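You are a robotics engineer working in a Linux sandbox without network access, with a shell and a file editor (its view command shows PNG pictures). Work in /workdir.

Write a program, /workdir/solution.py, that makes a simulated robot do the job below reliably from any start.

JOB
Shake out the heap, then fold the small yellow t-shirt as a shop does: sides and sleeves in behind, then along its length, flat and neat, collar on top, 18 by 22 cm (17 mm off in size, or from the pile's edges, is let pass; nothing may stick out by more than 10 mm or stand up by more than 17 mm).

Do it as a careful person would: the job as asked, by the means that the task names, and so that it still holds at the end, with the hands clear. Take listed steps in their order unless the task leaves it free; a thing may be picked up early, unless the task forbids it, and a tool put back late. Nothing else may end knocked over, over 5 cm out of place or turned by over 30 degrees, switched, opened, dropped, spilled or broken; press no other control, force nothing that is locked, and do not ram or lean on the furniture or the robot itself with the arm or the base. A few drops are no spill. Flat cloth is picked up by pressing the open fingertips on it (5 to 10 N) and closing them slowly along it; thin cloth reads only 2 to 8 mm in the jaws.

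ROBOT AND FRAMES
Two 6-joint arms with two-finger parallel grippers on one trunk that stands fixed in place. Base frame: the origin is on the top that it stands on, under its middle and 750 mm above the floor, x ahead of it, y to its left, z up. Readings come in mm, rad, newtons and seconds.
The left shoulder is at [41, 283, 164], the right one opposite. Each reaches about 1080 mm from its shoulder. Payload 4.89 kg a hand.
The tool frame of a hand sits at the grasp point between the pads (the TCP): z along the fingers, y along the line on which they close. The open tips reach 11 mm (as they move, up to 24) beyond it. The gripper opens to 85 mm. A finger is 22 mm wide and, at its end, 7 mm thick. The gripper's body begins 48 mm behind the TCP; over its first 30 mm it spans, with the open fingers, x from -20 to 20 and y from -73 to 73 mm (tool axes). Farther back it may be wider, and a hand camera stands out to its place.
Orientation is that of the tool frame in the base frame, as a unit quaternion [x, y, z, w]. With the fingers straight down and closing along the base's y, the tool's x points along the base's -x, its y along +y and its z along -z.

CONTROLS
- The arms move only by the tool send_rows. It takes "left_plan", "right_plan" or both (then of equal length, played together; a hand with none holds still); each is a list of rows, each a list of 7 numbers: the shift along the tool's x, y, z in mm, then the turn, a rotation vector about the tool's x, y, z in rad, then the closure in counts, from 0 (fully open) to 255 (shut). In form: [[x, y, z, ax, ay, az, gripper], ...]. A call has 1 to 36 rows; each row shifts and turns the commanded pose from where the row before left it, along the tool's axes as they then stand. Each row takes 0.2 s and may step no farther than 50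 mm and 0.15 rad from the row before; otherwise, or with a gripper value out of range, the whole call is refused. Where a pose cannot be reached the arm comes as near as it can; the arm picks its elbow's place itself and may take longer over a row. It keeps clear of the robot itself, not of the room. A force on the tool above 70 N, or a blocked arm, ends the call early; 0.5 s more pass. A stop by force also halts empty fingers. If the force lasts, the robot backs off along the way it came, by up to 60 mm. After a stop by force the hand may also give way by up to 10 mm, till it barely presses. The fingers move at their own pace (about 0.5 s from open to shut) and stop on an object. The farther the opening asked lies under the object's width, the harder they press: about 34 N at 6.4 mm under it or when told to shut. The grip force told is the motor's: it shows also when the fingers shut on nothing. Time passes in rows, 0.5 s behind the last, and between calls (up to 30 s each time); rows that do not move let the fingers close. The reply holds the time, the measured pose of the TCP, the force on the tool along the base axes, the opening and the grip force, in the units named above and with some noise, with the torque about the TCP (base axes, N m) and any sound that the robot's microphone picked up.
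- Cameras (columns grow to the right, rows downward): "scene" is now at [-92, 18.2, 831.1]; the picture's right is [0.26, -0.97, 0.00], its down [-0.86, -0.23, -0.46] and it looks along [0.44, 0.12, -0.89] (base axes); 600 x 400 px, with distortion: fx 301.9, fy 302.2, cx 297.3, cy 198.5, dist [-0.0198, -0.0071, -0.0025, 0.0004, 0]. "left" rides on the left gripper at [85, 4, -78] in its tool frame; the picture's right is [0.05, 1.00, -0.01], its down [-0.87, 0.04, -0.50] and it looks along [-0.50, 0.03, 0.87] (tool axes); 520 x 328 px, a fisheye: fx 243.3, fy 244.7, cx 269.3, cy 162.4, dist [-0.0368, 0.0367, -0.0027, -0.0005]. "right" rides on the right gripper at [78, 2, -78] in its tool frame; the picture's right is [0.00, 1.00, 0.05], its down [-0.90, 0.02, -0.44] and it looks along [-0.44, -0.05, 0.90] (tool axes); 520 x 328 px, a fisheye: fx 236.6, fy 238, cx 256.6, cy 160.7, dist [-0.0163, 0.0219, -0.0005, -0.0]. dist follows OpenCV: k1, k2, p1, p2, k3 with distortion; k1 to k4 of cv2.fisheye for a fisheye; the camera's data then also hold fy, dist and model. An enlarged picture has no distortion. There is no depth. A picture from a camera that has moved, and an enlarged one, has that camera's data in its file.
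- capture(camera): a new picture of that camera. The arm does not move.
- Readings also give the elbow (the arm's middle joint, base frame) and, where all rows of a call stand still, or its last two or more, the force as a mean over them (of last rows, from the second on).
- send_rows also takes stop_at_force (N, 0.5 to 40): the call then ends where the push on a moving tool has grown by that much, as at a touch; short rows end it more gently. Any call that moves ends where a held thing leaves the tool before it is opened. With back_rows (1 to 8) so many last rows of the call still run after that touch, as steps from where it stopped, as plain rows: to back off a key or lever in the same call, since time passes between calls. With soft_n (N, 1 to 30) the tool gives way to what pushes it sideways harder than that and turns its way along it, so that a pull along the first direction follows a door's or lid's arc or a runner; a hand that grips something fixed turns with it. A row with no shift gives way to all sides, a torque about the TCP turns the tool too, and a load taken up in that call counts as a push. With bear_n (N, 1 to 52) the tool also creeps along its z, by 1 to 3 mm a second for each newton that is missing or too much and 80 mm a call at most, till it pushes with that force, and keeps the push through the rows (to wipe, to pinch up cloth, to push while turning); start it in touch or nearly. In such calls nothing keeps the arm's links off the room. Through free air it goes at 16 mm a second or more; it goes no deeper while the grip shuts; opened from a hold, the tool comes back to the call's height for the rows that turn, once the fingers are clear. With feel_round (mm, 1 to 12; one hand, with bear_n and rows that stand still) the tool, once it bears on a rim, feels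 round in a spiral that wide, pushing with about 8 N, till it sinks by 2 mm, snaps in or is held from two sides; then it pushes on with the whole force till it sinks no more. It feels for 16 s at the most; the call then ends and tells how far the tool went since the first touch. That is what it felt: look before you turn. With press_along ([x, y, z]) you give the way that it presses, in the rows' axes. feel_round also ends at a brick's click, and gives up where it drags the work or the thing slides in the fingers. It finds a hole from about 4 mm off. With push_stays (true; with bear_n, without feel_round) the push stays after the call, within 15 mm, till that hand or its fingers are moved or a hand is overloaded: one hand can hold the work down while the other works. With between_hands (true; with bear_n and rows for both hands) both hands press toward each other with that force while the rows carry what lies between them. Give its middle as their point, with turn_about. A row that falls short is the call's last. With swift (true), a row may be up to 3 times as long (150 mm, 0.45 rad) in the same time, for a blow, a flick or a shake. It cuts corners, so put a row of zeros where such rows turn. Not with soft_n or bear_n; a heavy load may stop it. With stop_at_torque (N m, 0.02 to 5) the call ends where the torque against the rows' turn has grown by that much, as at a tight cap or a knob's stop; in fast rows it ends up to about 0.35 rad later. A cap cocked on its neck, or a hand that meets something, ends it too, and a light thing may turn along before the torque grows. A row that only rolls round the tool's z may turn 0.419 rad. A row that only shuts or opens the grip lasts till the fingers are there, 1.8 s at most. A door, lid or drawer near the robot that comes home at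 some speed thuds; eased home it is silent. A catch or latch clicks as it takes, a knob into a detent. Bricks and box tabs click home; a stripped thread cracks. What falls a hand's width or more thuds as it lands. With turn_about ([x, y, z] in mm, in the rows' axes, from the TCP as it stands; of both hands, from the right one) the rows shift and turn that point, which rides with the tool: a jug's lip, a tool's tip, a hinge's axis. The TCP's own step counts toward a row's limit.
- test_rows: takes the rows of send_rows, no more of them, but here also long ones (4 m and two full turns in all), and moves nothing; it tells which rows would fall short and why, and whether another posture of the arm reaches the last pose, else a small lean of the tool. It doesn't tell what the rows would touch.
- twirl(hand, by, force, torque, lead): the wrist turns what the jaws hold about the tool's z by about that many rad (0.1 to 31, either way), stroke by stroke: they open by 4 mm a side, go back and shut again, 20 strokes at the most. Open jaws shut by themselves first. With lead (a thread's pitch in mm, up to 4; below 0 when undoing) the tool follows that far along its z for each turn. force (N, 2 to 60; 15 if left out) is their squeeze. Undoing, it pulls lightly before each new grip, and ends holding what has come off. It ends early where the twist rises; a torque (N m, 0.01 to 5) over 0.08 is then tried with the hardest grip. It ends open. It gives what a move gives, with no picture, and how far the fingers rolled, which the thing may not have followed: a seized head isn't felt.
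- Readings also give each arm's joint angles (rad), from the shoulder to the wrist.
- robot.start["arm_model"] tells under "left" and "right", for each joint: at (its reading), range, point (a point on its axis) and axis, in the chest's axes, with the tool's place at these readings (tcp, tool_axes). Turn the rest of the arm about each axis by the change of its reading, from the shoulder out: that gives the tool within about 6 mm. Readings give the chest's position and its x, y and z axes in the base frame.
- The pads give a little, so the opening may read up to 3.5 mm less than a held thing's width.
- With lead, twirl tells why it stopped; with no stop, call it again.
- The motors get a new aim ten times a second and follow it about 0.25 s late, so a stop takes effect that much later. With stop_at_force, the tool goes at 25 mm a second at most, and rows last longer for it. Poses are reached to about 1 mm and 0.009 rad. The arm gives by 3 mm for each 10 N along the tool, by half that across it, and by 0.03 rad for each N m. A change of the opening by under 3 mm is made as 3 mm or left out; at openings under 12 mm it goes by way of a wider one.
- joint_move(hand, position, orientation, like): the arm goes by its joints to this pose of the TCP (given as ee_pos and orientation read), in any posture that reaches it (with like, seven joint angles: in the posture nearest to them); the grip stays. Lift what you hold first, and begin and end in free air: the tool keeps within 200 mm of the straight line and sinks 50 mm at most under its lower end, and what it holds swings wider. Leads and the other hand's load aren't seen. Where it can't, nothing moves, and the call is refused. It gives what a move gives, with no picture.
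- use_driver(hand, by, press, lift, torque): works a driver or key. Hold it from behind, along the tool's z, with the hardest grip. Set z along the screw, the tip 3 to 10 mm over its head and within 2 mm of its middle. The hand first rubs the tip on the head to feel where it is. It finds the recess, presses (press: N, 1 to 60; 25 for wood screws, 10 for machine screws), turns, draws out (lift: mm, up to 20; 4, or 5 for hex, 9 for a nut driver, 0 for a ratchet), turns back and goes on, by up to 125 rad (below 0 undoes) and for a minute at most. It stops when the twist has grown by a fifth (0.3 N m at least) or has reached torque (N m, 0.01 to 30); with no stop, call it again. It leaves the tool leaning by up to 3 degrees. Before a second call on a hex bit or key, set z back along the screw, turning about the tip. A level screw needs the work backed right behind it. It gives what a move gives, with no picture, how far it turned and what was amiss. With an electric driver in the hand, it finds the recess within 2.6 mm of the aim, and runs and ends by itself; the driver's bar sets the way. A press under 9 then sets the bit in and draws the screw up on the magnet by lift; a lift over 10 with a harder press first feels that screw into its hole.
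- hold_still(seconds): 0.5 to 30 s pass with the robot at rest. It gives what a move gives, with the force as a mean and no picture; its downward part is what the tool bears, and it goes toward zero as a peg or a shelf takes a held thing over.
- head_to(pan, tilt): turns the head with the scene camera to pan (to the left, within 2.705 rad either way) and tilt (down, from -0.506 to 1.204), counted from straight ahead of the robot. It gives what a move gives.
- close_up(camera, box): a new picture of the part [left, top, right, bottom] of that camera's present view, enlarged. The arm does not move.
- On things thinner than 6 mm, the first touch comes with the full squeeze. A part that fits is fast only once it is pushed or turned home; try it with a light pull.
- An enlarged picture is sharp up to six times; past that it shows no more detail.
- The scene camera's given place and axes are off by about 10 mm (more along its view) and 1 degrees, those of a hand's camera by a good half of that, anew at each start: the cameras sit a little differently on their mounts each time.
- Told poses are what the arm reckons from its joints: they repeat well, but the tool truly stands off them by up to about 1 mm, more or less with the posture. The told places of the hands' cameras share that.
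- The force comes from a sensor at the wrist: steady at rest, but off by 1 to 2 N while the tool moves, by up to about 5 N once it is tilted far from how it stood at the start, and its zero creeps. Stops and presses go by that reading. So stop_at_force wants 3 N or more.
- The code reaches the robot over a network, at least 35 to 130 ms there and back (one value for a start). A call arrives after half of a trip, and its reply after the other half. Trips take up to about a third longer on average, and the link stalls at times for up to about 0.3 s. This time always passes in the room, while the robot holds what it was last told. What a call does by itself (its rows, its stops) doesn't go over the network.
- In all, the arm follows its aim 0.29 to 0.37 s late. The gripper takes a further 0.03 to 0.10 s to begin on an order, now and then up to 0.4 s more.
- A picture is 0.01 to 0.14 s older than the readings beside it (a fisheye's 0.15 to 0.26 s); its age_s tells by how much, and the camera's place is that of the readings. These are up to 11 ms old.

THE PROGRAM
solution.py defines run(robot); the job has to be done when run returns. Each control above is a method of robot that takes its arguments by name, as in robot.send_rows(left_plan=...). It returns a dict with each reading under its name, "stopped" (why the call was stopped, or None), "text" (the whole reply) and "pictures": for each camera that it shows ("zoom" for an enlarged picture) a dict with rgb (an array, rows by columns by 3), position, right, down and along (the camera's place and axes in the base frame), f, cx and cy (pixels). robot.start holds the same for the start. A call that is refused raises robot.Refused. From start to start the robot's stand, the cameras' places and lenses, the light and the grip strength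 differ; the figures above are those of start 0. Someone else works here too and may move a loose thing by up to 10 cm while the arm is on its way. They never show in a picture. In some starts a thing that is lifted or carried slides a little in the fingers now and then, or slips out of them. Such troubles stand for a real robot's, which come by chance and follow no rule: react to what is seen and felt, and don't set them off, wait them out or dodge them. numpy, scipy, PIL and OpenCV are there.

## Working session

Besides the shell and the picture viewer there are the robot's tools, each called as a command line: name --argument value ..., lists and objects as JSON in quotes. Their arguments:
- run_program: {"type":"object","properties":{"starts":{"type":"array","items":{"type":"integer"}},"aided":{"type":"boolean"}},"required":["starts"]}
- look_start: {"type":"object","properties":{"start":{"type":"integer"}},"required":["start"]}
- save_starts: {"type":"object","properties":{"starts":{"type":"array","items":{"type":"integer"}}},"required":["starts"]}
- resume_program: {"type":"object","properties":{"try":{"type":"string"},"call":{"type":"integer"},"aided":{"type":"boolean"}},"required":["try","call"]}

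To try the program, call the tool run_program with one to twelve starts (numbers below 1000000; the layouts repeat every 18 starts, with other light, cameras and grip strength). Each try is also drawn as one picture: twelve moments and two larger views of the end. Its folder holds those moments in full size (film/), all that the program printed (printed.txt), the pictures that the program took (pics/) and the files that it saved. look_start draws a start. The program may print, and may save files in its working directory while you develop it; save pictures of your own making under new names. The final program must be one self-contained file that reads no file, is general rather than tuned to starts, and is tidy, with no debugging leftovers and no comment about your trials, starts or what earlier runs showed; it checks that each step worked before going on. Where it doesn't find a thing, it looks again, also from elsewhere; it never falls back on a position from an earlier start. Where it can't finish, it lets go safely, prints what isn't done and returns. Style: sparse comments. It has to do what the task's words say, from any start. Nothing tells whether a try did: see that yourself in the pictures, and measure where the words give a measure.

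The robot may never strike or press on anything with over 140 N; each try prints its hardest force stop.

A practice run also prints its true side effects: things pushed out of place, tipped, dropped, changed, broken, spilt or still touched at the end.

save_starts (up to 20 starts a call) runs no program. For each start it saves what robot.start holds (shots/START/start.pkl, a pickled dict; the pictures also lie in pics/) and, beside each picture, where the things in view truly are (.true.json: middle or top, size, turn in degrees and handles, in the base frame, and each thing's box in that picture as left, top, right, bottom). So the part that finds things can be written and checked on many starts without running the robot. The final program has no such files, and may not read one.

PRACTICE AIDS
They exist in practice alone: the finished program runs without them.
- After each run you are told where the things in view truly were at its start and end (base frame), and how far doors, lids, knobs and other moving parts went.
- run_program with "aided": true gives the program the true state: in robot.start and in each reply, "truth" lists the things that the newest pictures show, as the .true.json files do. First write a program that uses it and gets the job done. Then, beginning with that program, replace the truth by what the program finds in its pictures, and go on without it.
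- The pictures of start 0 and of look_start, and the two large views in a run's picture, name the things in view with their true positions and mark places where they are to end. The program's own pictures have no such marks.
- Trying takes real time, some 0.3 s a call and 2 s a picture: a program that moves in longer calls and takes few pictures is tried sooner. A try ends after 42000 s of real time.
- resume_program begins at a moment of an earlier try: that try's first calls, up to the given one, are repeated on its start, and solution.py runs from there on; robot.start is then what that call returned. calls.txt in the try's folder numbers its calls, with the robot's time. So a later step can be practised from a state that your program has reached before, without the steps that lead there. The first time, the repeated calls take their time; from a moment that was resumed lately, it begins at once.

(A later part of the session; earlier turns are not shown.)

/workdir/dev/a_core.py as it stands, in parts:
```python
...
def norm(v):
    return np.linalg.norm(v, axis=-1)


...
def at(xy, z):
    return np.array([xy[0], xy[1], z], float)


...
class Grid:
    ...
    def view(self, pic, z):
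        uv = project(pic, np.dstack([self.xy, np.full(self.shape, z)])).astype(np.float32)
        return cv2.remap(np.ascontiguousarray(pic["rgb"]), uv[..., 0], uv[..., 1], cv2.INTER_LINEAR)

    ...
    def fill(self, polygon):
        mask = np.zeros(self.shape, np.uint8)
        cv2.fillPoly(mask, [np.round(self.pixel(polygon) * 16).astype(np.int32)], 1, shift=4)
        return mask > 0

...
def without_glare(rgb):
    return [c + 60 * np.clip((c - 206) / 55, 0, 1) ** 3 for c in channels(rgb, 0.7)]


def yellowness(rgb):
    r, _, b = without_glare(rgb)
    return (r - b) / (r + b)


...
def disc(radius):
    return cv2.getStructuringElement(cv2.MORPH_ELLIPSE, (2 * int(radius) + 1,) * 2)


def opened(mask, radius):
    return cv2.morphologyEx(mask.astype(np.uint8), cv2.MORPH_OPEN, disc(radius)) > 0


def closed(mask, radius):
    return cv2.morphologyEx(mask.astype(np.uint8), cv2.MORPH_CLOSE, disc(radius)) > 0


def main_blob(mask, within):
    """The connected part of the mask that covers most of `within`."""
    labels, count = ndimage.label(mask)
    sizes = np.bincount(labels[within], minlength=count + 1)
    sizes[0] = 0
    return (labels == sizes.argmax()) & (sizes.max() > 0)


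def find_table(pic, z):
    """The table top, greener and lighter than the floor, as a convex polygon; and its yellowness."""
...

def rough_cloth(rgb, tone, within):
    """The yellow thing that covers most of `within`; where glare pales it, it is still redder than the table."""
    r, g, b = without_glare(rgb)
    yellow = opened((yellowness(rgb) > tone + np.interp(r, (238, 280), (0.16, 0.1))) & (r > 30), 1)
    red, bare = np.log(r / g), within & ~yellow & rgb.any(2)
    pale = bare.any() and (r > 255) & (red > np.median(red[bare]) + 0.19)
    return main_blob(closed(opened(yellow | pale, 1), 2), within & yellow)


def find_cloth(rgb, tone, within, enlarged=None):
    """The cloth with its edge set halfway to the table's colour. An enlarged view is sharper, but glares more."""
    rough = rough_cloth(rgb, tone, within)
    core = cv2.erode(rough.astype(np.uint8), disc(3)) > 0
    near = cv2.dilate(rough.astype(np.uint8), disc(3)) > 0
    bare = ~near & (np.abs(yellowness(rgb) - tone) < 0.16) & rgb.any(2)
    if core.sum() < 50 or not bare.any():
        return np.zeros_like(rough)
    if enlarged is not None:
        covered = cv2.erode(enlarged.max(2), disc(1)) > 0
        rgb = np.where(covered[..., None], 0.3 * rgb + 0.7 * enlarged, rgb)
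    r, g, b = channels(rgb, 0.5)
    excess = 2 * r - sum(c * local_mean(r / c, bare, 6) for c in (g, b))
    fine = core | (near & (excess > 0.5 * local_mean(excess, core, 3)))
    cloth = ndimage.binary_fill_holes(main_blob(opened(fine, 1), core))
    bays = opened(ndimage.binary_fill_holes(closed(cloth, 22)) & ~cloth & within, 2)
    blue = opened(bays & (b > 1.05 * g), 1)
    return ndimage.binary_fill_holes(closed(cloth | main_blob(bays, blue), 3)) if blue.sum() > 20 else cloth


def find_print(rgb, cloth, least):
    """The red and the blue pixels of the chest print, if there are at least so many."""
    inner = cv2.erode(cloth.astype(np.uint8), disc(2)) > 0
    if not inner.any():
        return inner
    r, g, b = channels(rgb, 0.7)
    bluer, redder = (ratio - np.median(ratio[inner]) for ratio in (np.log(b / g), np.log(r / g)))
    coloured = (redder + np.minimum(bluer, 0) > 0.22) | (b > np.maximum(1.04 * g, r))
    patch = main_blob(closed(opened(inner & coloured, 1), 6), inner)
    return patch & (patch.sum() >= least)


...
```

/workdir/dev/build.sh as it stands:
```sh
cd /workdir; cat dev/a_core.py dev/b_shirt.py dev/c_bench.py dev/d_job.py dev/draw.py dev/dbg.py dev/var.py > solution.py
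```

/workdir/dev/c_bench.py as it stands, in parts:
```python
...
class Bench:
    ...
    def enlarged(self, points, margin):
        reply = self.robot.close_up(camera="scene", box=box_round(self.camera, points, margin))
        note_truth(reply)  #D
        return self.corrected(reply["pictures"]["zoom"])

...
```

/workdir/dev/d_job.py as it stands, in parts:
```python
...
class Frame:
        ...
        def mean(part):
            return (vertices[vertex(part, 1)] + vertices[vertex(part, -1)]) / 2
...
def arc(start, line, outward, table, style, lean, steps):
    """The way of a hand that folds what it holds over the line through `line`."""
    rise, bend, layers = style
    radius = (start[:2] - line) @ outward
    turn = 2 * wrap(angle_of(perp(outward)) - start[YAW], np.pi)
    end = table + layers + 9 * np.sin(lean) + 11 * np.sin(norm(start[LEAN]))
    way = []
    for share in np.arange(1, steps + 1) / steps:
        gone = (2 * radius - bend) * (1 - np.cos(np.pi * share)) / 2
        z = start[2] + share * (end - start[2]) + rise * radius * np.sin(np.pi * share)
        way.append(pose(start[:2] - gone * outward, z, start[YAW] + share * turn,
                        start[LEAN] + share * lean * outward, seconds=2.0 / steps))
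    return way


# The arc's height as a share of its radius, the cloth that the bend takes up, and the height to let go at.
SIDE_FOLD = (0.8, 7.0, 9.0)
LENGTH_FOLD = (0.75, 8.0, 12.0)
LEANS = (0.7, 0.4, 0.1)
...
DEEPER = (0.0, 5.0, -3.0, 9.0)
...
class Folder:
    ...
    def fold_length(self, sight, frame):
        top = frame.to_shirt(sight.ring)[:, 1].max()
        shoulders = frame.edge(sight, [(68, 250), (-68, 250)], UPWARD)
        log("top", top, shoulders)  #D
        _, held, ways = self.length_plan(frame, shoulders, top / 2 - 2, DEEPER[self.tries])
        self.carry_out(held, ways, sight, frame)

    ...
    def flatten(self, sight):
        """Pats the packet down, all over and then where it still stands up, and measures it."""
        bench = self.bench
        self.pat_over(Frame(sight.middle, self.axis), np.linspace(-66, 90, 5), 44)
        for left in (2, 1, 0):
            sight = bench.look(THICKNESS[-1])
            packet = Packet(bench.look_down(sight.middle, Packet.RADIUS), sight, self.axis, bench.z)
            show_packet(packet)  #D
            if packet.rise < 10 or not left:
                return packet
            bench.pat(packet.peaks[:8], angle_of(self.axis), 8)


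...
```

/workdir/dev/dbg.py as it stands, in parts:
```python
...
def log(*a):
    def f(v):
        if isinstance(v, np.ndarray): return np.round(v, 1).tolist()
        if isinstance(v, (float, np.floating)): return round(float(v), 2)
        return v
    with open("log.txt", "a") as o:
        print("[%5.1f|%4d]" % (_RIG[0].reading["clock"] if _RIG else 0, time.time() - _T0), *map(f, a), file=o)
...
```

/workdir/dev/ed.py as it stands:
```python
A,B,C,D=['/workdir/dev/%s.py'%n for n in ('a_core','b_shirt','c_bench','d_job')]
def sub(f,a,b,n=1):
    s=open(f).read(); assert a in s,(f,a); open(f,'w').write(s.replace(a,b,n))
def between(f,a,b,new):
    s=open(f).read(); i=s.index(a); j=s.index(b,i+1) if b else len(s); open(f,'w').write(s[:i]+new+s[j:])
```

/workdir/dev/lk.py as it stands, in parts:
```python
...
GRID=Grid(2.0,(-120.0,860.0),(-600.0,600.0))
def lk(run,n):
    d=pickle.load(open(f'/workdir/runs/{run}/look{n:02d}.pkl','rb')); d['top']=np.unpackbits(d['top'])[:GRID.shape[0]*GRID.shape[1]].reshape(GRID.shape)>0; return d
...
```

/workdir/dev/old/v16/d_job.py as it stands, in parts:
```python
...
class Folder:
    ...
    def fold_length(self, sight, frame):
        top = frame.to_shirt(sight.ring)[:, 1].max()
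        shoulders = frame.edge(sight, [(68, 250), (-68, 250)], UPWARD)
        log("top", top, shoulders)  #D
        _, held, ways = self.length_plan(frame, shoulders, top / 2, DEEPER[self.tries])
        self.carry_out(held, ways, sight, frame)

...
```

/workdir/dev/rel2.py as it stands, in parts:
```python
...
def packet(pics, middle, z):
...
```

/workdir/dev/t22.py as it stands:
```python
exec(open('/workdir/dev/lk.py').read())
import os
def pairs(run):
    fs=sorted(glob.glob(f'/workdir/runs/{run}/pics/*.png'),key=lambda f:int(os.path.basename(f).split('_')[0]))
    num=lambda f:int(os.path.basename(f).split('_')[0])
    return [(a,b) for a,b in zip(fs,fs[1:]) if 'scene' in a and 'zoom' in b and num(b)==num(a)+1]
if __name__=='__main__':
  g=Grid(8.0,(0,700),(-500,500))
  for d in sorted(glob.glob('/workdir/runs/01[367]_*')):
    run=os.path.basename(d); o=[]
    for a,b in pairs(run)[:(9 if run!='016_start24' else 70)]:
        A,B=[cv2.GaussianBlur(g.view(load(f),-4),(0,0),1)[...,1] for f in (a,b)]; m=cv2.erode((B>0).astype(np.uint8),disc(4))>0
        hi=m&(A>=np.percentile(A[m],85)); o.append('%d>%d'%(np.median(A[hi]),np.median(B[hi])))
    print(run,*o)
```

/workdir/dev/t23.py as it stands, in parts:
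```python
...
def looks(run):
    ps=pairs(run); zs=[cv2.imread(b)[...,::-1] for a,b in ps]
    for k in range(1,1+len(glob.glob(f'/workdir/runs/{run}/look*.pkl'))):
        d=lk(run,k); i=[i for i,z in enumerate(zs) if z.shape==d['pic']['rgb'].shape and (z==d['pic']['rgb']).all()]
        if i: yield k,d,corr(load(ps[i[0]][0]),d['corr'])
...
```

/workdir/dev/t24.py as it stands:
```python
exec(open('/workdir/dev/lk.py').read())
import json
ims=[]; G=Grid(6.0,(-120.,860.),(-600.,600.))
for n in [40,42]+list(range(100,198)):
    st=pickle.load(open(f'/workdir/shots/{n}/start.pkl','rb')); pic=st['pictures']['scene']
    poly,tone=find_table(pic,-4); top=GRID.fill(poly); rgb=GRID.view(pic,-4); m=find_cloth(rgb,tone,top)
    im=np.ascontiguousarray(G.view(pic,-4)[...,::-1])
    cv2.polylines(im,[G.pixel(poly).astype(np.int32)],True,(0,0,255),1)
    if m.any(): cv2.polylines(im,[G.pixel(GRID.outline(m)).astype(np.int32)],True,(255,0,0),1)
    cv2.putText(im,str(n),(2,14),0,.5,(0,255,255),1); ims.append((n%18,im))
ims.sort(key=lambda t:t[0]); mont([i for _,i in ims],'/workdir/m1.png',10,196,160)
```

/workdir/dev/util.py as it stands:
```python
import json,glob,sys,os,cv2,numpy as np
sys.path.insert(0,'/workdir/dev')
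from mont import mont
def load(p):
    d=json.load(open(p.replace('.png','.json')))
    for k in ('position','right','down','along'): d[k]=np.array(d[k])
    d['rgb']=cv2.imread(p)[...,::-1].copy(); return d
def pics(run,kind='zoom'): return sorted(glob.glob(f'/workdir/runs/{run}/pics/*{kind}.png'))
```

View /workdir/m1.png

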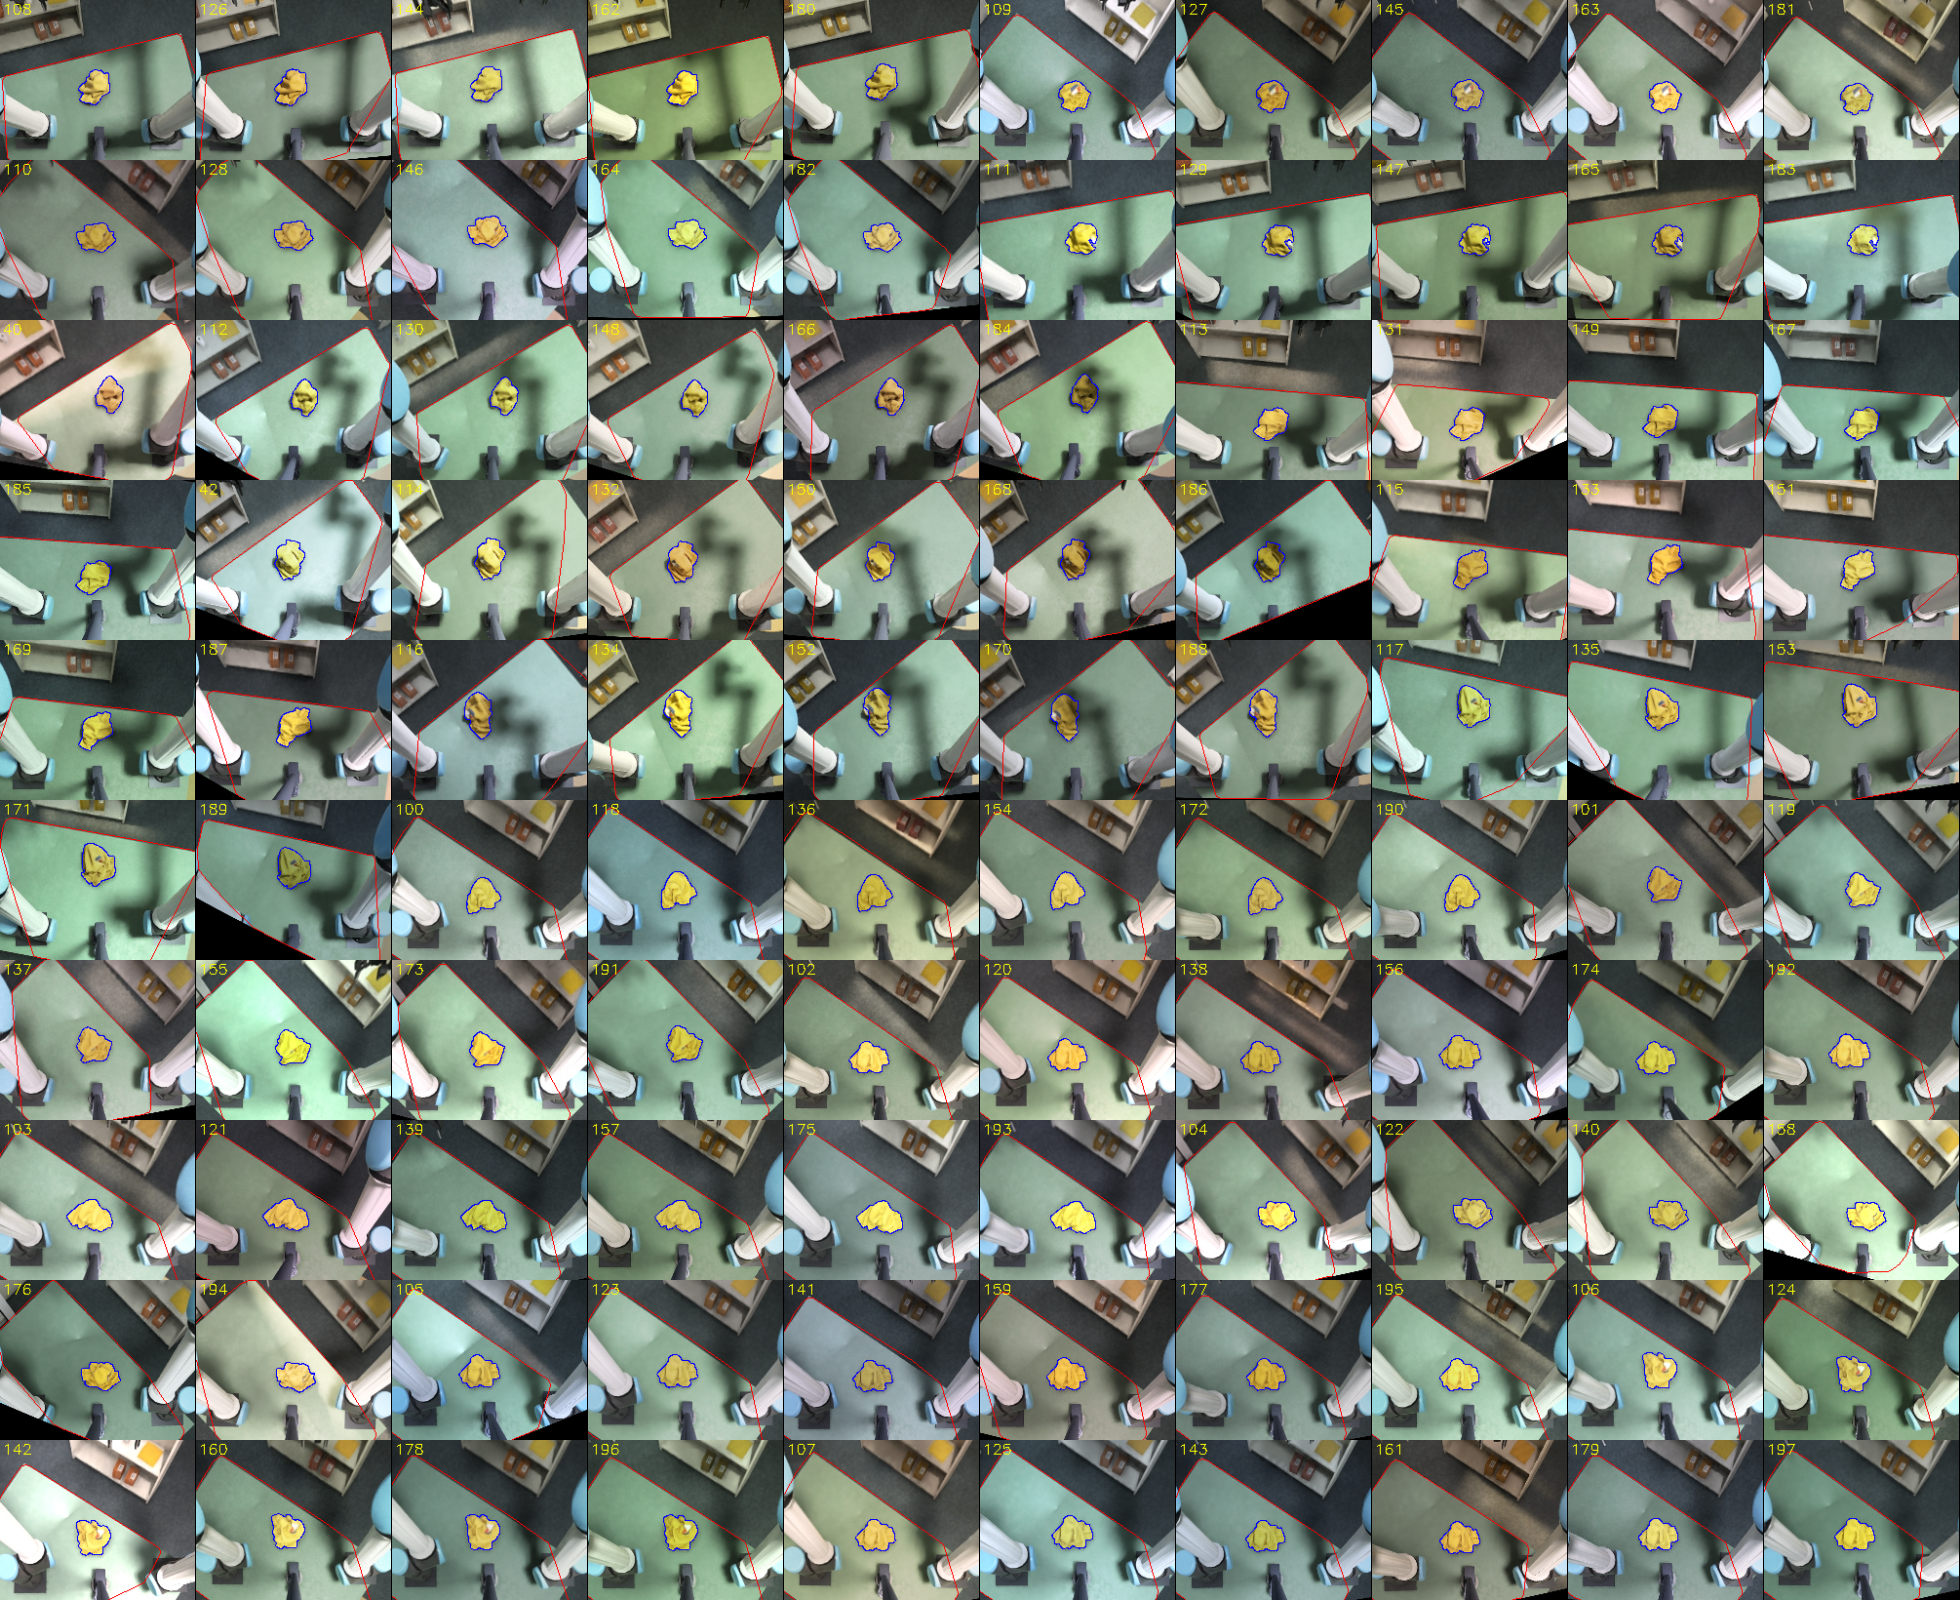

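```bash
cd /workdir && cat > dev/t25.py <<'E'
exec(open('/workdir/dev/t23.py').read().split("if __name__=='__main__':")[0])
def stats(rgb,tone,top):
    r,g,b=without_glare(rgb); y=yellowness(rgb)
    yellow = opened((y > tone + np.interp(r, (238, 280), (0.16, 0.1))) & (r > 30), 1)
    red, bare = np.log(r / g), top & ~yellow & rgb.any(2)
    pale = opened((r > 255) & (red > np.median(red[bare]) + 0.19) & ~yellow,1)
    if pale.sum()>20: return pale.sum(), np.percentile(y[pale]-tone,(2,20,50,80,98)).round(3), np.percentile(red[pale]-np.median(red[bare]),(2,50,98)).round(2)
for n in [40,42]+list(range(100,198)):
    st=pickle.load(open(f'/workdir/shots/{n}/start.pkl','rb')); pic=st['pictures']['scene']
    poly,tone=find_table(pic,-4); s=stats(GRID.view(pic,-4),tone,GRID.fill(poly))
    if s: print(n,*s)
for run in ['017_start40','012_start14','013_start8','016_start24']:
    for k,d,plain in looks(run):
        s=stats(GRID.view(plain,d['z']+3),d['tone'],d['top'])
        if s: print(run,k,*s)
E
python dev/t25.py
```

```text
40 564 [-0.013 -0.004  0.062  0.069  0.074] [0.19 0.2  0.22]
100 402 [0.037 0.045 0.051 0.056 0.066] [0.19 0.2  0.21]
102 3651 [0.043 0.055 0.066 0.075 0.084] [0.19 0.22 0.26]
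103 387 [0.036 0.043 0.048 0.053 0.058] [0.19 0.2  0.22]
104 5773 [0.019 0.038 0.055 0.066 0.082] [0.2  0.26 0.32]
107 12011 [0.023 0.035 0.048 0.06  0.072] [0.2  0.23 0.27]
108 1476 [0.053 0.056 0.059 0.062 0.065] [0.19 0.2  0.21]
109 7937 [-0.032 -0.012  0.032  0.043  0.083] [0.19 0.22 0.26]
111 6837 [0.031 0.05  0.06  0.069 0.08 ] [0.2  0.24 0.27]
113 1869 [0.037 0.039 0.041 0.046 0.052] [0.19 0.2  0.21]
115 63 [-0.008 -0.003 -0.002 -0.     0.001] [0.19 0.19 0.2 ]
120 3892 [0.027 0.041 0.053 0.074 0.091] [0.19 0.26 0.33]
121 9572 [-0.003  0.023  0.035  0.043  0.053] [0.24 0.32 0.35]
123 1548 [0.017 0.023 0.027 0.029 0.032] [0.22 0.23 0.25]
126 52 [0.046 0.047 0.05  0.053 0.055] [0.19 0.2  0.2 ]
128 496 [-0.014 -0.007 -0.001  0.002  0.006] [0.2  0.21 0.22]
131 8629 [0.005 0.013 0.025 0.043 0.057] [0.19 0.23 0.3 ]
132 54 [0.073 0.078 0.082 0.084 0.086] [0.19 0.19 0.2 ]
133 7176 [0.036 0.074 0.086 0.097 0.118] [0.22 0.3  0.34]
134 4471 [0.061 0.073 0.083 0.092 0.1  ] [0.2  0.22 0.24]
135 327 [-0.027 -0.025 -0.023 -0.021 -0.015] [0.23 0.24 0.25]
137 5044 [-0.004  0.004  0.008  0.014  0.04 ] [0.2  0.22 0.25]
138 934 [0.045 0.056 0.068 0.08  0.088] [0.2  0.25 0.3 ]
142 2787 [0.039 0.073 0.095 0.106 0.114] [0.19 0.25 0.28]
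145 114 [0.004 0.009 0.014 0.019 0.025] [0.19 0.2  0.21]
146 29 [-0.     0.003  0.006  0.015  0.017] [0.21 0.22 0.25]
147 99 [0.023 0.034 0.049 0.076 0.11 ] [0.19 0.2  0.21]
148 4544 [0.065 0.073 0.08  0.087 0.098] [0.21 0.23 0.26]
149 309 [-0.     0.004  0.008  0.012  0.015] [0.23 0.25 0.26]
151 7939 [0.053 0.06  0.065 0.069 0.076] [0.2  0.22 0.25]
154 5145 [0.069 0.077 0.084 0.093 0.1  ] [0.25 0.27 0.3 ]
155 8850 [0.01  0.021 0.041 0.05  0.097] [0.19 0.26 0.32]
156 202 [-0.013 -0.003  0.009  0.015  0.024] [0.19 0.19 0.2 ]
157 1468 [-0.001  0.007  0.017  0.025  0.03 ] [0.19 0.22 0.24]
158 673 [-0.004  0.088  0.096  0.102  0.11 ] [0.19 0.2  0.22]
159 1430 [0.018 0.025 0.033 0.041 0.057] [0.19 0.23 0.29]
160 363 [0.019 0.026 0.032 0.041 0.088] [0.19 0.2  0.22]
161 1686 [0.044 0.05  0.056 0.061 0.066] [0.19 0.21 0.23]
163 11264 [-0.017 -0.004  0.006  0.012  0.022] [0.19 0.22 0.25]
164 189 [-0.005 -0.001  0.001  0.005  0.021] [0.19 0.2  0.23]
172 299 [0.036 0.042 0.046 0.05  0.054] [0.19 0.21 0.23]
173 11877 [-0.001  0.009  0.032  0.055  0.072] [0.19 0.26 0.32]
175 37 [0.054 0.058 0.062 0.067 0.069] [0.19 0.19 0.2 ]
178 43 [0.084 0.098 0.111 0.126 0.133] [0.23 0.25 0.27]
179 1706 [0.026 0.033 0.042 0.062 0.092] [0.2  0.22 0.26]
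183 56 [0.077 0.081 0.088 0.094 0.106] [0.19 0.21 0.21]
184 350 [-0.057 -0.052 -0.05  -0.047 -0.044] [0.21 0.23 0.24]
187 7677 [0.005 0.014 0.029 0.038 0.048] [0.19 0.22 0.26]
193 430 [-0.035 -0.029 -0.018 -0.003  0.014] [0.19 0.2  0.21]
196 1324 [0.009 0.012 0.019 0.029 0.042] [0.19 0.23 0.25]
197 1500 [0.039 0.045 0.049 0.052 0.057] [0.24 0.25 0.27]
017_start40 1 551 [-0.018 -0.012 -0.008 -0.005  0.071] [0.19 0.19 0.21]
017_start40 2 502 [-0.016 -0.011 -0.008 -0.004  0.066] [0.19 0.19 0.2 ]
017_start40 3 240 [-0.009 -0.007 -0.003  0.064  0.068] [0.19 0.19 0.21]
017_start40 4 464 [-0.008 -0.004 -0.002  0.063  0.099] [0.19 0.19 0.2 ]
017_start40 5 339 [-0.008 -0.003 -0.001  0.068  0.101] [0.19 0.19 0.21]
017_start40 6 404 [-0.011 -0.006 -0.001  0.067  0.1  ] [0.19 0.19 0.2 ]
017_start40 7 229 [-0.012 -0.007 -0.003  0.001  0.069] [0.19 0.19 0.2 ]
017_start40 8 668 [-0.01  -0.004 -0.002  0.002  0.07 ] [0.19 0.19 0.2 ]
017_start40 9 475 [-0.009 -0.005 -0.001  0.065  0.104] [0.19 0.19 0.23]
017_start40 10 590 [-0.007 -0.004 -0.001  0.004  0.098] [0.19 0.19 0.23]
012_start14 2 29 [0.071 0.077 0.082 0.095 0.103] [0.19 0.21 0.24]
012_start14 8 26 [0.079 0.085 0.088 0.092 0.099] [0.19 0.22 0.23]
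013_start8 1 5562 [0.008 0.018 0.032 0.051 0.063] [0.19 0.23 0.3 ]
013_start8 2 5376 [0.009 0.019 0.033 0.052 0.061] [0.19 0.23 0.29]
013_start8 3 5383 [0.009 0.019 0.033 0.051 0.061] [0.19 0.24 0.29]
013_start8 4 5027 [0.011 0.021 0.035 0.052 0.062] [0.19 0.24 0.29]
013_start8 5 5836 [0.009 0.019 0.033 0.052 0.064] [0.19 0.23 0.3 ]
013_start8 6 5841 [0.008 0.018 0.032 0.051 0.062] [0.19 0.23 0.3 ]
013_start8 7 5582 [0.007 0.017 0.032 0.051 0.062] [0.19 0.24 0.3 ]
013_start8 8 5867 [0.007 0.017 0.03  0.051 0.062] [0.19 0.23 0.3 ]
013_start8 9 6112 [0.005 0.015 0.03  0.05  0.062] [0.19 0.24 0.3 ]
013_start8 10 6108 [0.004 0.015 0.03  0.051 0.063] [0.19 0.24 0.3 ]
013_start8 11 6179 [0.005 0.015 0.03  0.05  0.062] [0.19 0.24 0.3 ]
013_start8 12 6284 [0.005 0.015 0.029 0.05  0.062] [0.19 0.23 0.3 ]
016_start24 1 5568 [0.01  0.022 0.029 0.035 0.042] [0.2  0.23 0.26]
016_start24 2 5487 [0.013 0.023 0.03  0.036 0.043] [0.2  0.23 0.26]
016_start24 3 5490 [0.012 0.023 0.03  0.036 0.042] [0.2  0.23 0.26]
016_start24 4 5606 [0.011 0.022 0.03  0.035 0.042] [0.2  0.23 0.26]
016_start24 5 5575 [0.011 0.022 0.029 0.034 0.042] [0.2  0.23 0.26]
016_start24 6 5645 [0.012 0.022 0.03  0.036 0.043] [0.2  0.23 0.26]
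016_start24 7 5465 [0.013 0.023 0.03  0.037 0.043] [0.2  0.23 0.26]
016_start24 8 5549 [0.012 0.023 0.03  0.035 0.043] [0.2  0.23 0.26]
016_start24 9 5464 [0.013 0.023 0.031 0.037 0.044] [0.2  0.23 0.26]
016_start24 10 5599 [0.012 0.023 0.03  0.036 0.043] [0.2  0.23 0.26]
016_start24 11 5567 [0.011 0.022 0.03  0.036 0.043] [0.2  0.23 0.26]
016_start24 12 5773 [0.012 0.023 0.03  0.036 0.042] [0.2  0.24 0.26]
016_start24 13 5848 [0.011 0.023 0.03  0.036 0.043] [0.2  0.24 0.26]
016_start24 14 5534 [0.011 0.022 0.029 0.035 0.042] [0.2  0.23 0.26]
016_start24 15 5465 [0.013 0.022 0.03  0.035 0.043] [0.2  0.23 0.26]
016_start24 16 5499 [0.014 0.024 0.031 0.037 0.045] [0.2  0.23 0.25]
016_start24 17 5794 [0.013 0.025 0.032 0.038 0.047] [0.2  0.23 0.26]
016_start24 18 5561 [0.013 0.024 0.031 0.037 0.045] [0.2  0.23 0.26]
016_start24 19 5529 [0.013 0.023 0.03  0.036 0.042] [0.2  0.23 0.26]
016_start24 20 5446 [0.011 0.022 0.029 0.035 0.042] [0.2  0.23 0.26]
016_start24 21 5434 [0.011 0.022 0.03  0.035 0.042] [0.2  0.23 0.26]
016_start24 22 5518 [0.012 0.022 0.03  0.035 0.042] [0.2  0.23 0.26]
016_start24 23 5451 [0.012 0.023 0.03  0.035 0.042] [0.2  0.23 0.26]
016_start24 24 5429 [0.011 0.021 0.029 0.035 0.042] [0.2  0.23 0.26]
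016_start24 25 5404 [0.011 0.023 0.03  0.036 0.043] [0.2  0.23 0.26]
016_start24 26 5388 [0.012 0.023 0.03  0.036 0.044] [0.2  0.23 0.26]
016_start24 27 5525 [0.012 0.023 0.03  0.037 0.044] [0.2  0.23 0.26]
016_start24 28 5543 [0.012 0.023 0.03  0.035 0.042] [0.2  0.23 0.26]
016_start24 29 5526 [0.012 0.022 0.03  0.037 0.045] [0.2  0.23 0.26]
016_start24 30 5587 [0.012 0.022 0.029 0.035 0.042] [0.2  0.23 0.26]
016_start24 31 5511 [0.011 0.021 0.029 0.035 0.042] [0.2  0.23 0.26]
016_start24 32 5494 [0.012 0.022 0.03  0.036 0.043] [0.2  0.23 0.26]
016_start24 33 5590 [0.011 0.021 0.028 0.034 0.043] [0.2  0.24 0.26]
016_start24 34 5481 [0.012 0.022 0.03  0.036 0.043] [0.2  0.23 0.26]
016_start24 35 5504 [0.013 0.023 0.031 0.037 0.043] [0.2  0.23 0.26]
016_start24 36 5511 [0.013 0.023 0.03  0.035 0.042] [0.2  0.23 0.25]
016_start24 37 5647 [0.014 0.024 0.031 0.037 0.045] [0.2  0.23 0.26]
016_start24 38 5629 [0.013 0.024 0.031 0.037 0.044] [0.2  0.23 0.26]
016_start24 39 5761 [0.013 0.024 0.031 0.038 0.045] [0.2  0.23 0.26]
016_start24 40 5532 [0.014 0.024 0.031 0.037 0.044] [0.2  0.23 0.26]
016_start24 41 5520 [0.013 0.023 0.031 0.037 0.044] [0.2  0.23 0.26]
016_start24 42 5536 [0.013 0.022 0.029 0.035 0.042] [0.2  0.23 0.26]
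016_start24 43 5669 [0.012 0.021 0.029 0.035 0.043] [0.2  0.23 0.26]
016_start24 44 5723 [0.011 0.022 0.029 0.035 0.044] [0.2  0.23 0.26]
016_start24 45 5760 [0.011 0.022 0.029 0.035 0.045] [0.2  0.23 0.26]
016_start24 46 5714 [0.01  0.022 0.028 0.034 0.043] [0.2  0.23 0.26]
016_start24 47 5687 [0.012 0.022 0.029 0.035 0.044] [0.2  0.23 0.26]
016_start24 48 5516 [0.011 0.021 0.028 0.034 0.041] [0.2  0.23 0.26]
016_start24 49 5532 [0.011 0.022 0.029 0.034 0.041] [0.2  0.23 0.26]
016_start24 50 5545 [0.012 0.024 0.031 0.037 0.043] [0.2  0.23 0.26]
016_start24 51 5540 [0.013 0.023 0.03  0.036 0.043] [0.2  0.23 0.26]
016_start24 52 5597 [0.013 0.023 0.031 0.037 0.044] [0.2  0.23 0.26]
016_start24 53 5478 [0.014 0.025 0.032 0.037 0.045] [0.2  0.23 0.25]
016_start24 54 5516 [0.013 0.023 0.031 0.037 0.045] [0.2  0.23 0.26]
016_start24 55 5536 [0.014 0.025 0.032 0.038 0.046] [0.2  0.23 0.26]
016_start24 56 5795 [0.013 0.022 0.03  0.037 0.044] [0.2  0.23 0.26]
016_start24 57 5619 [0.013 0.024 0.031 0.036 0.044] [0.19 0.23 0.25]
016_start24 58 5465 [0.015 0.024 0.032 0.038 0.046] [0.19 0.23 0.25]
016_start24 59 5558 [0.014 0.024 0.031 0.037 0.044] [0.2  0.23 0.26]
016_start24 60 5473 [0.015 0.025 0.031 0.037 0.045] [0.2  0.23 0.25]
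016_start24 61 5456 [0.014 0.024 0.032 0.037 0.044] [0.2  0.23 0.26]
016_start24 62 5380 [0.015 0.024 0.031 0.037 0.045] [0.19 0.23 0.25]
016_start24 63 5648 [0.013 0.023 0.031 0.037 0.044] [0.2  0.23 0.26]
016_start24 64 5568 [0.012 0.023 0.03  0.036 0.044] [0.2  0.23 0.26]
016_start24 65 5554 [0.011 0.021 0.029 0.035 0.042] [0.2  0.23 0.26]
016_start24 66 5543 [0.011 0.022 0.029 0.035 0.042] [0.2  0.23 0.26]
016_start24 67 5537 [0.011 0.022 0.029 0.035 0.042] [0.2  0.23 0.26]
016_start24 68 5559 [0.012 0.022 0.029 0.036 0.043] [0.2  0.23 0.26]
```

```bash
cd /workdir && python - <<'E'
exec(open('dev/ed.py').read())
between(A,'def rough_cloth','def find_cloth','''def rough_cloth(rgb, tone, within):
    """The yellow thing that covers most of `within`; where glare pales it, it is still redder than the table."""
    r, g, _ = without_glare(rgb)
    yellow = (yellowness(rgb) > tone + np.interp(r, (238, 280), (0.16, 0.1))) & (r > 30)
    red, bare = np.log(r / g), within & ~yellow & rgb.any(2)
    if bare.any():
        yellow |= grown(opened(yellow, 2), 8) & (r > 255) & (red > np.median(red[bare]) + 0.19)
    return main_blob(closed(opened(yellow, 1), 2), within)


''')
sub(A,'''def opened(mask, radius):
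    return cv2.morphologyEx(mask.astype(np.uint8), cv2.MORPH_OPEN, disc(radius)) > 0


def closed(mask, radius):
    return cv2.morphologyEx(mask.astype(np.uint8), cv2.MORPH_CLOSE, disc(radius)) > 0
''','''def grown(mask, radius):
    return cv2.dilate(mask.astype(np.uint8), disc(radius)) > 0


def shrunk(mask, radius):
    return cv2.erode(mask.astype(np.uint8), disc(radius)) > 0


def opened(mask, radius):
    return grown(shrunk(mask, radius), radius)


def closed(mask, radius):
    return shrunk(grown(mask, radius), radius)
''')
sub(A,'''    core = cv2.erode(rough.astype(np.uint8), disc(3)) > 0
    near = cv2.dilate(rough.astype(np.uint8), disc(3)) > 0
''','''    core, near = shrunk(rough, 3), grown(rough, 3)
''')
sub(A,'''        covered = cv2.erode(enlarged.max(2), disc(1)) > 0
        rgb = np.where(covered[..., None], 0.3 * rgb + 0.7 * enlarged, rgb)''','''        rgb = np.where(shrunk(enlarged.any(2), 1)[..., None], 0.3 * rgb + 0.7 * enlarged, rgb)''')
sub(A,"inner = cv2.erode(cloth.astype(np.uint8), disc(2)) > 0","inner = shrunk(cloth, 2)")
# length fold
sub(D,"top / 2 - 2, DEEPER","top / 2, DEEPER")
sub(D,'''    rise, bend, layers = style
''','''    rise, bend, drag, layers = style
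''')
sub(D,"gone = (2 * radius - bend) *","gone = (2 * radius - bend + drag * lean) *")
sub(D,'''# The arc's height as a share of its radius, the cloth that the bend takes up, and the height to let go at.
SIDE_FOLD = (0.8, 7.0, 9.0)
LENGTH_FOLD = (0.75, 8.0, 12.0)''','''# The arc's height as a share of its radius, the cloth that the bend takes up, how far
# leaning fingers leave the edge behind (mm a rad), and the height to let go at.
SIDE_FOLD = (0.8, 7.0, 0.0, 9.0)
LENGTH_FOLD = (0.75, 12.0, 20.0, 12.0)''')
sub(D,"if packet.rise < 10 or not left:","if packet.rise < 10 or not packet.peaks or not left:")
E
sh dev/build.sh && python dev/t23.py 2>&1 | cut -c1-220 && python dev/t24.py && cp m1.png m2.png && python - <<'E'
exec(open('/workdir/dev/lk.py').read())
import json
w=[]
for n in [40,42]+list(range(100,198)):
    st=pickle.load(open(f'/workdir/shots/{n}/start.pkl','rb')); pic=st['pictures']['scene']
    poly,tone=find_table(pic,-4); top=GRID.fill(poly); m=find_cloth(GRID.view(pic,-4),tone,top)
    t=json.load(open(f'/workdir/shots/{n}/pics/000_scene.true.json'))['things'][0]
    w.append((round(float(norm(GRID.xy[m].mean(0)-t['centre'][:2]))),n))
print(sorted(w)[-6:])
E
```

```text
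017_start36  (1,-0) -0.5/-0.2|4/2  (0,-0) -0.7/-0.2|4/3  (0,-0) -0.7/-0.2|4/4  (0,-0) -0.4/-0.1|3/2  (0,-0) -0.4/-0.1|3/3  (0,-0) -0.5/-0.1|2/2
017_start37  (0,-0) -0.3/-0.1|3/2  (-0,-1) -0.9/-0.3|8/8  (0,-0) -0.7/-0.2|4/2  (0,0) -0.5/-0.1|3/2  (0,-0) -0.6/-0.2|4/2  (0,-0) -0.8/-0.2|4/2
017_start38  (0,-0) -0.7/-0.2|4/3  (0,-1) -0.6/-0.1|2/2  (0,-1) 0.3/-0.1|18/2  (0,-0) -0.5/-0.1|3/2  (0,-1) -0.6/-0.1|4/3  (0,-0) -0.6/-0.1|2/2
017_start39  (1,2) 0.9/-0.3|27/2  (1,-1) -0.8/-0.2|3/2  (0,-1) -0.8/-0.2|4/4  (1,-0) -0.9/-0.3|4/3  (1,-1) -0.8/-0.2|4/2  (1,-0) -0.9/-0.2|4/3
017_start40  (-16,-24) -0.7/-0.1|12/12  (-16,-24) -0.7/0.0|12/14  (-0,1) -0.5/-0.1|4/2  (12,-11) -5.1/-5.3|55/54  (13,-9) -6.4/-7.0|73/73  (12,-10) -6.1/-6.9|72/74
017_start41  (0,-0) -0.3/-0.1|3/2  (1,-0) 1.3/1.6|36/38  (1,-0) -0.4/-0.1|3/3  (0,-0) -0.4/-0.1|2/2  (0,-0) -0.3/-0.0|2/2  (0,-0) -0.4/-0.1|2/2
017_start42  (0,-0) -0.3/-0.0|2/2  (0,-0) -0.1/-0.0|2/2  (0,-0) -0.1/-0.1|3/3  (0,-0) -0.1/-0.0|4/2  (0,-0) -0.1/-0.0|2/2  (0,-0) -0.1/-0.0|2/2
017_start43  (-0,-0) -0.4/-0.1|2/2  (0,-0) -0.6/-0.2|4/4  (-0,-0) -0.4/-0.1|2/2  (0,-0) -0.2/-0.1|2/2  (0,-0) -0.3/-0.1|2/2  (-0,-0) -0.2/-0.1|2/2
017_start44  (0,-2) -0.6/-0.2|4/4  (-0,-0) 0.7/-0.2|23/10  (0,-0) -0.4/-0.1|2/2  (0,-0) -0.4/-0.1|3/2  (1,-0) -0.4/-0.1|3/2  (0,-0) -0.5/-0.1|3/2
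017_start45  (0,-0) -1.2/-0.4|4/4  (0,-1) -1.2/-0.3|4/4  (0,-0) -1.5/-0.3|4/2  (1,0) -0.9/-0.2|4/3  (0,-0) -1.0/-0.2|4/2  (1,-1) -0.8/-0.2|4/4
017_start46  (-0,-0) -0.4/-0.1|2/2  (0,-0) -0.5/-0.1|3/2  (0,-0) -0.6/-0.2|3/2  (0,-0) -0.7/-0.2|4/2  (-0,0) -0.4/-0.1|2/2  (0,-0) -0.5/-0.2|2/2
017_start47  (0,-0) -0.2/-0.1|3/2  (-0,-0) -0.2/-0.1|2/2  (0,0) -0.4/-0.1|3/3  (0,-0) -0.4/-0.1|3/2  (0,0) -0.3/-0.1|2/2  (0,-0) -0.4/-0.1|3/2
013_start5  (0,-1) -0.5/-0.2|4/2  (0,-0) -0.9/-0.4|6/6  (1,0) -0.8/-0.3|4/3  (1,-0) -0.6/-0.3|3/2  (0,-0) -0.7/-0.2|3/2  (1,0) -0.8/-0.3|4/2
012_start14  (1,0) -0.7/-0.1|4/4  (1,1) -1.0/-0.4|6/6  (0,0) -0.9/-0.2|6/3  (0,-0) -1.0/-0.2|4/2  (1,0) -1.1/-0.3|6/2  (1,0) -1.2/-0.4|4/3
013_start8  (-0,1) -0.9/-0.4|12/12  (0,-0) -0.5/-0.1|3/5  (0,-1) -0.4/-0.1|3/2  (0,0) -0.4/-0.1|3/2  (0,-1) -0.3/-0.1|3/3  (1,-0) -0.6/-0.2|5/2
016_start22  (-1,-0) -0.3/-0.1|4/2  (0,-0) -0.4/-0.1|3/2  (0,0) -0.4/-0.1|2/2  (0,0) -0.6/-0.2|4/2  (0,-0) -0.4/-0.1|4/2  (0,-0) -0.4/-0.1|2/2
013_start4  (-1,-0) -0.6/-0.2|4/3  (0,-0) -0.7/-0.1|4/2  (-0,0) -0.8/-0.2|3/2  (0,-0) -0.9/-0.2|4/2  (0,0) -0.7/-0.1|4/2  (0,0) -0.9/-0.2|3/2
016_start24  (-0,-0) -0.3/-0.1|3/2  (-2,0) 3.0/-0.1|56/2  (0,-0) -0.3/-0.1|4/2  (0,-0) -0.3/-0.1|3/2  (-0,-0) -0.6/-0.2|3/2  (-0,-0) -0.5/-0.1|3/2
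016_start19  (-0,-0) -0.4/-0.2|2/2  (-0,-0) -0.5/-0.2|2/2  (0,-0) -0.7/-0.2|3/2  (0,-0) -0.7/-0.2|4/2  (0,-0) -0.9/-0.3|3/2  (0,-0) -0.9/-0.3|3/2
016_start21  (1,2) 2.6/-0.1|38/2  (0,-0) -0.6/-0.1|4/6  (1,-0) -0.6/-0.1|4/2  (1,-0) -0.6/-0.2|3/3  (1,-0) -0.5/-0.1|4/2  (1,-0) -0.6/-0.2|6/6
013_start0  (1,-0) -0.4/-0.2|4/3  (0,-1) -0.9/-0.3|4/3  (0,-0) -0.6/-0.2|4/4  (1,-0) -0.3/-0.1|3/2  (0,-0) -0.5/-0.1|2/2  (0,-0) -0.7/-0.1|2/2
[(38, 125), (39, 153), (41, 117), (41, 152), (42, 133), (44, 171)]
```

```bash
cd /workdir && python dev/fake.py 0 2>&1 | tail -5; rm -f log.txt look*.pkl v??.jpg; ls
```

```text
[138.3|  13] folded l [498.4, -161.5, 36.5] F[0.4, 0.0, 0.3] w4 r [358.9, -202.2, 36.5] F[0.1, 0.0, -0.2] w4 
[141.6|  14] look 3 0.28 None
[164.6|  14] PACKET 180x220 (184x223) jut 3 rise nan
[164.6|  14] FLAWS [] []

dev
m1.png
m2.png
pics
runs
shots
solution.py
start0
```

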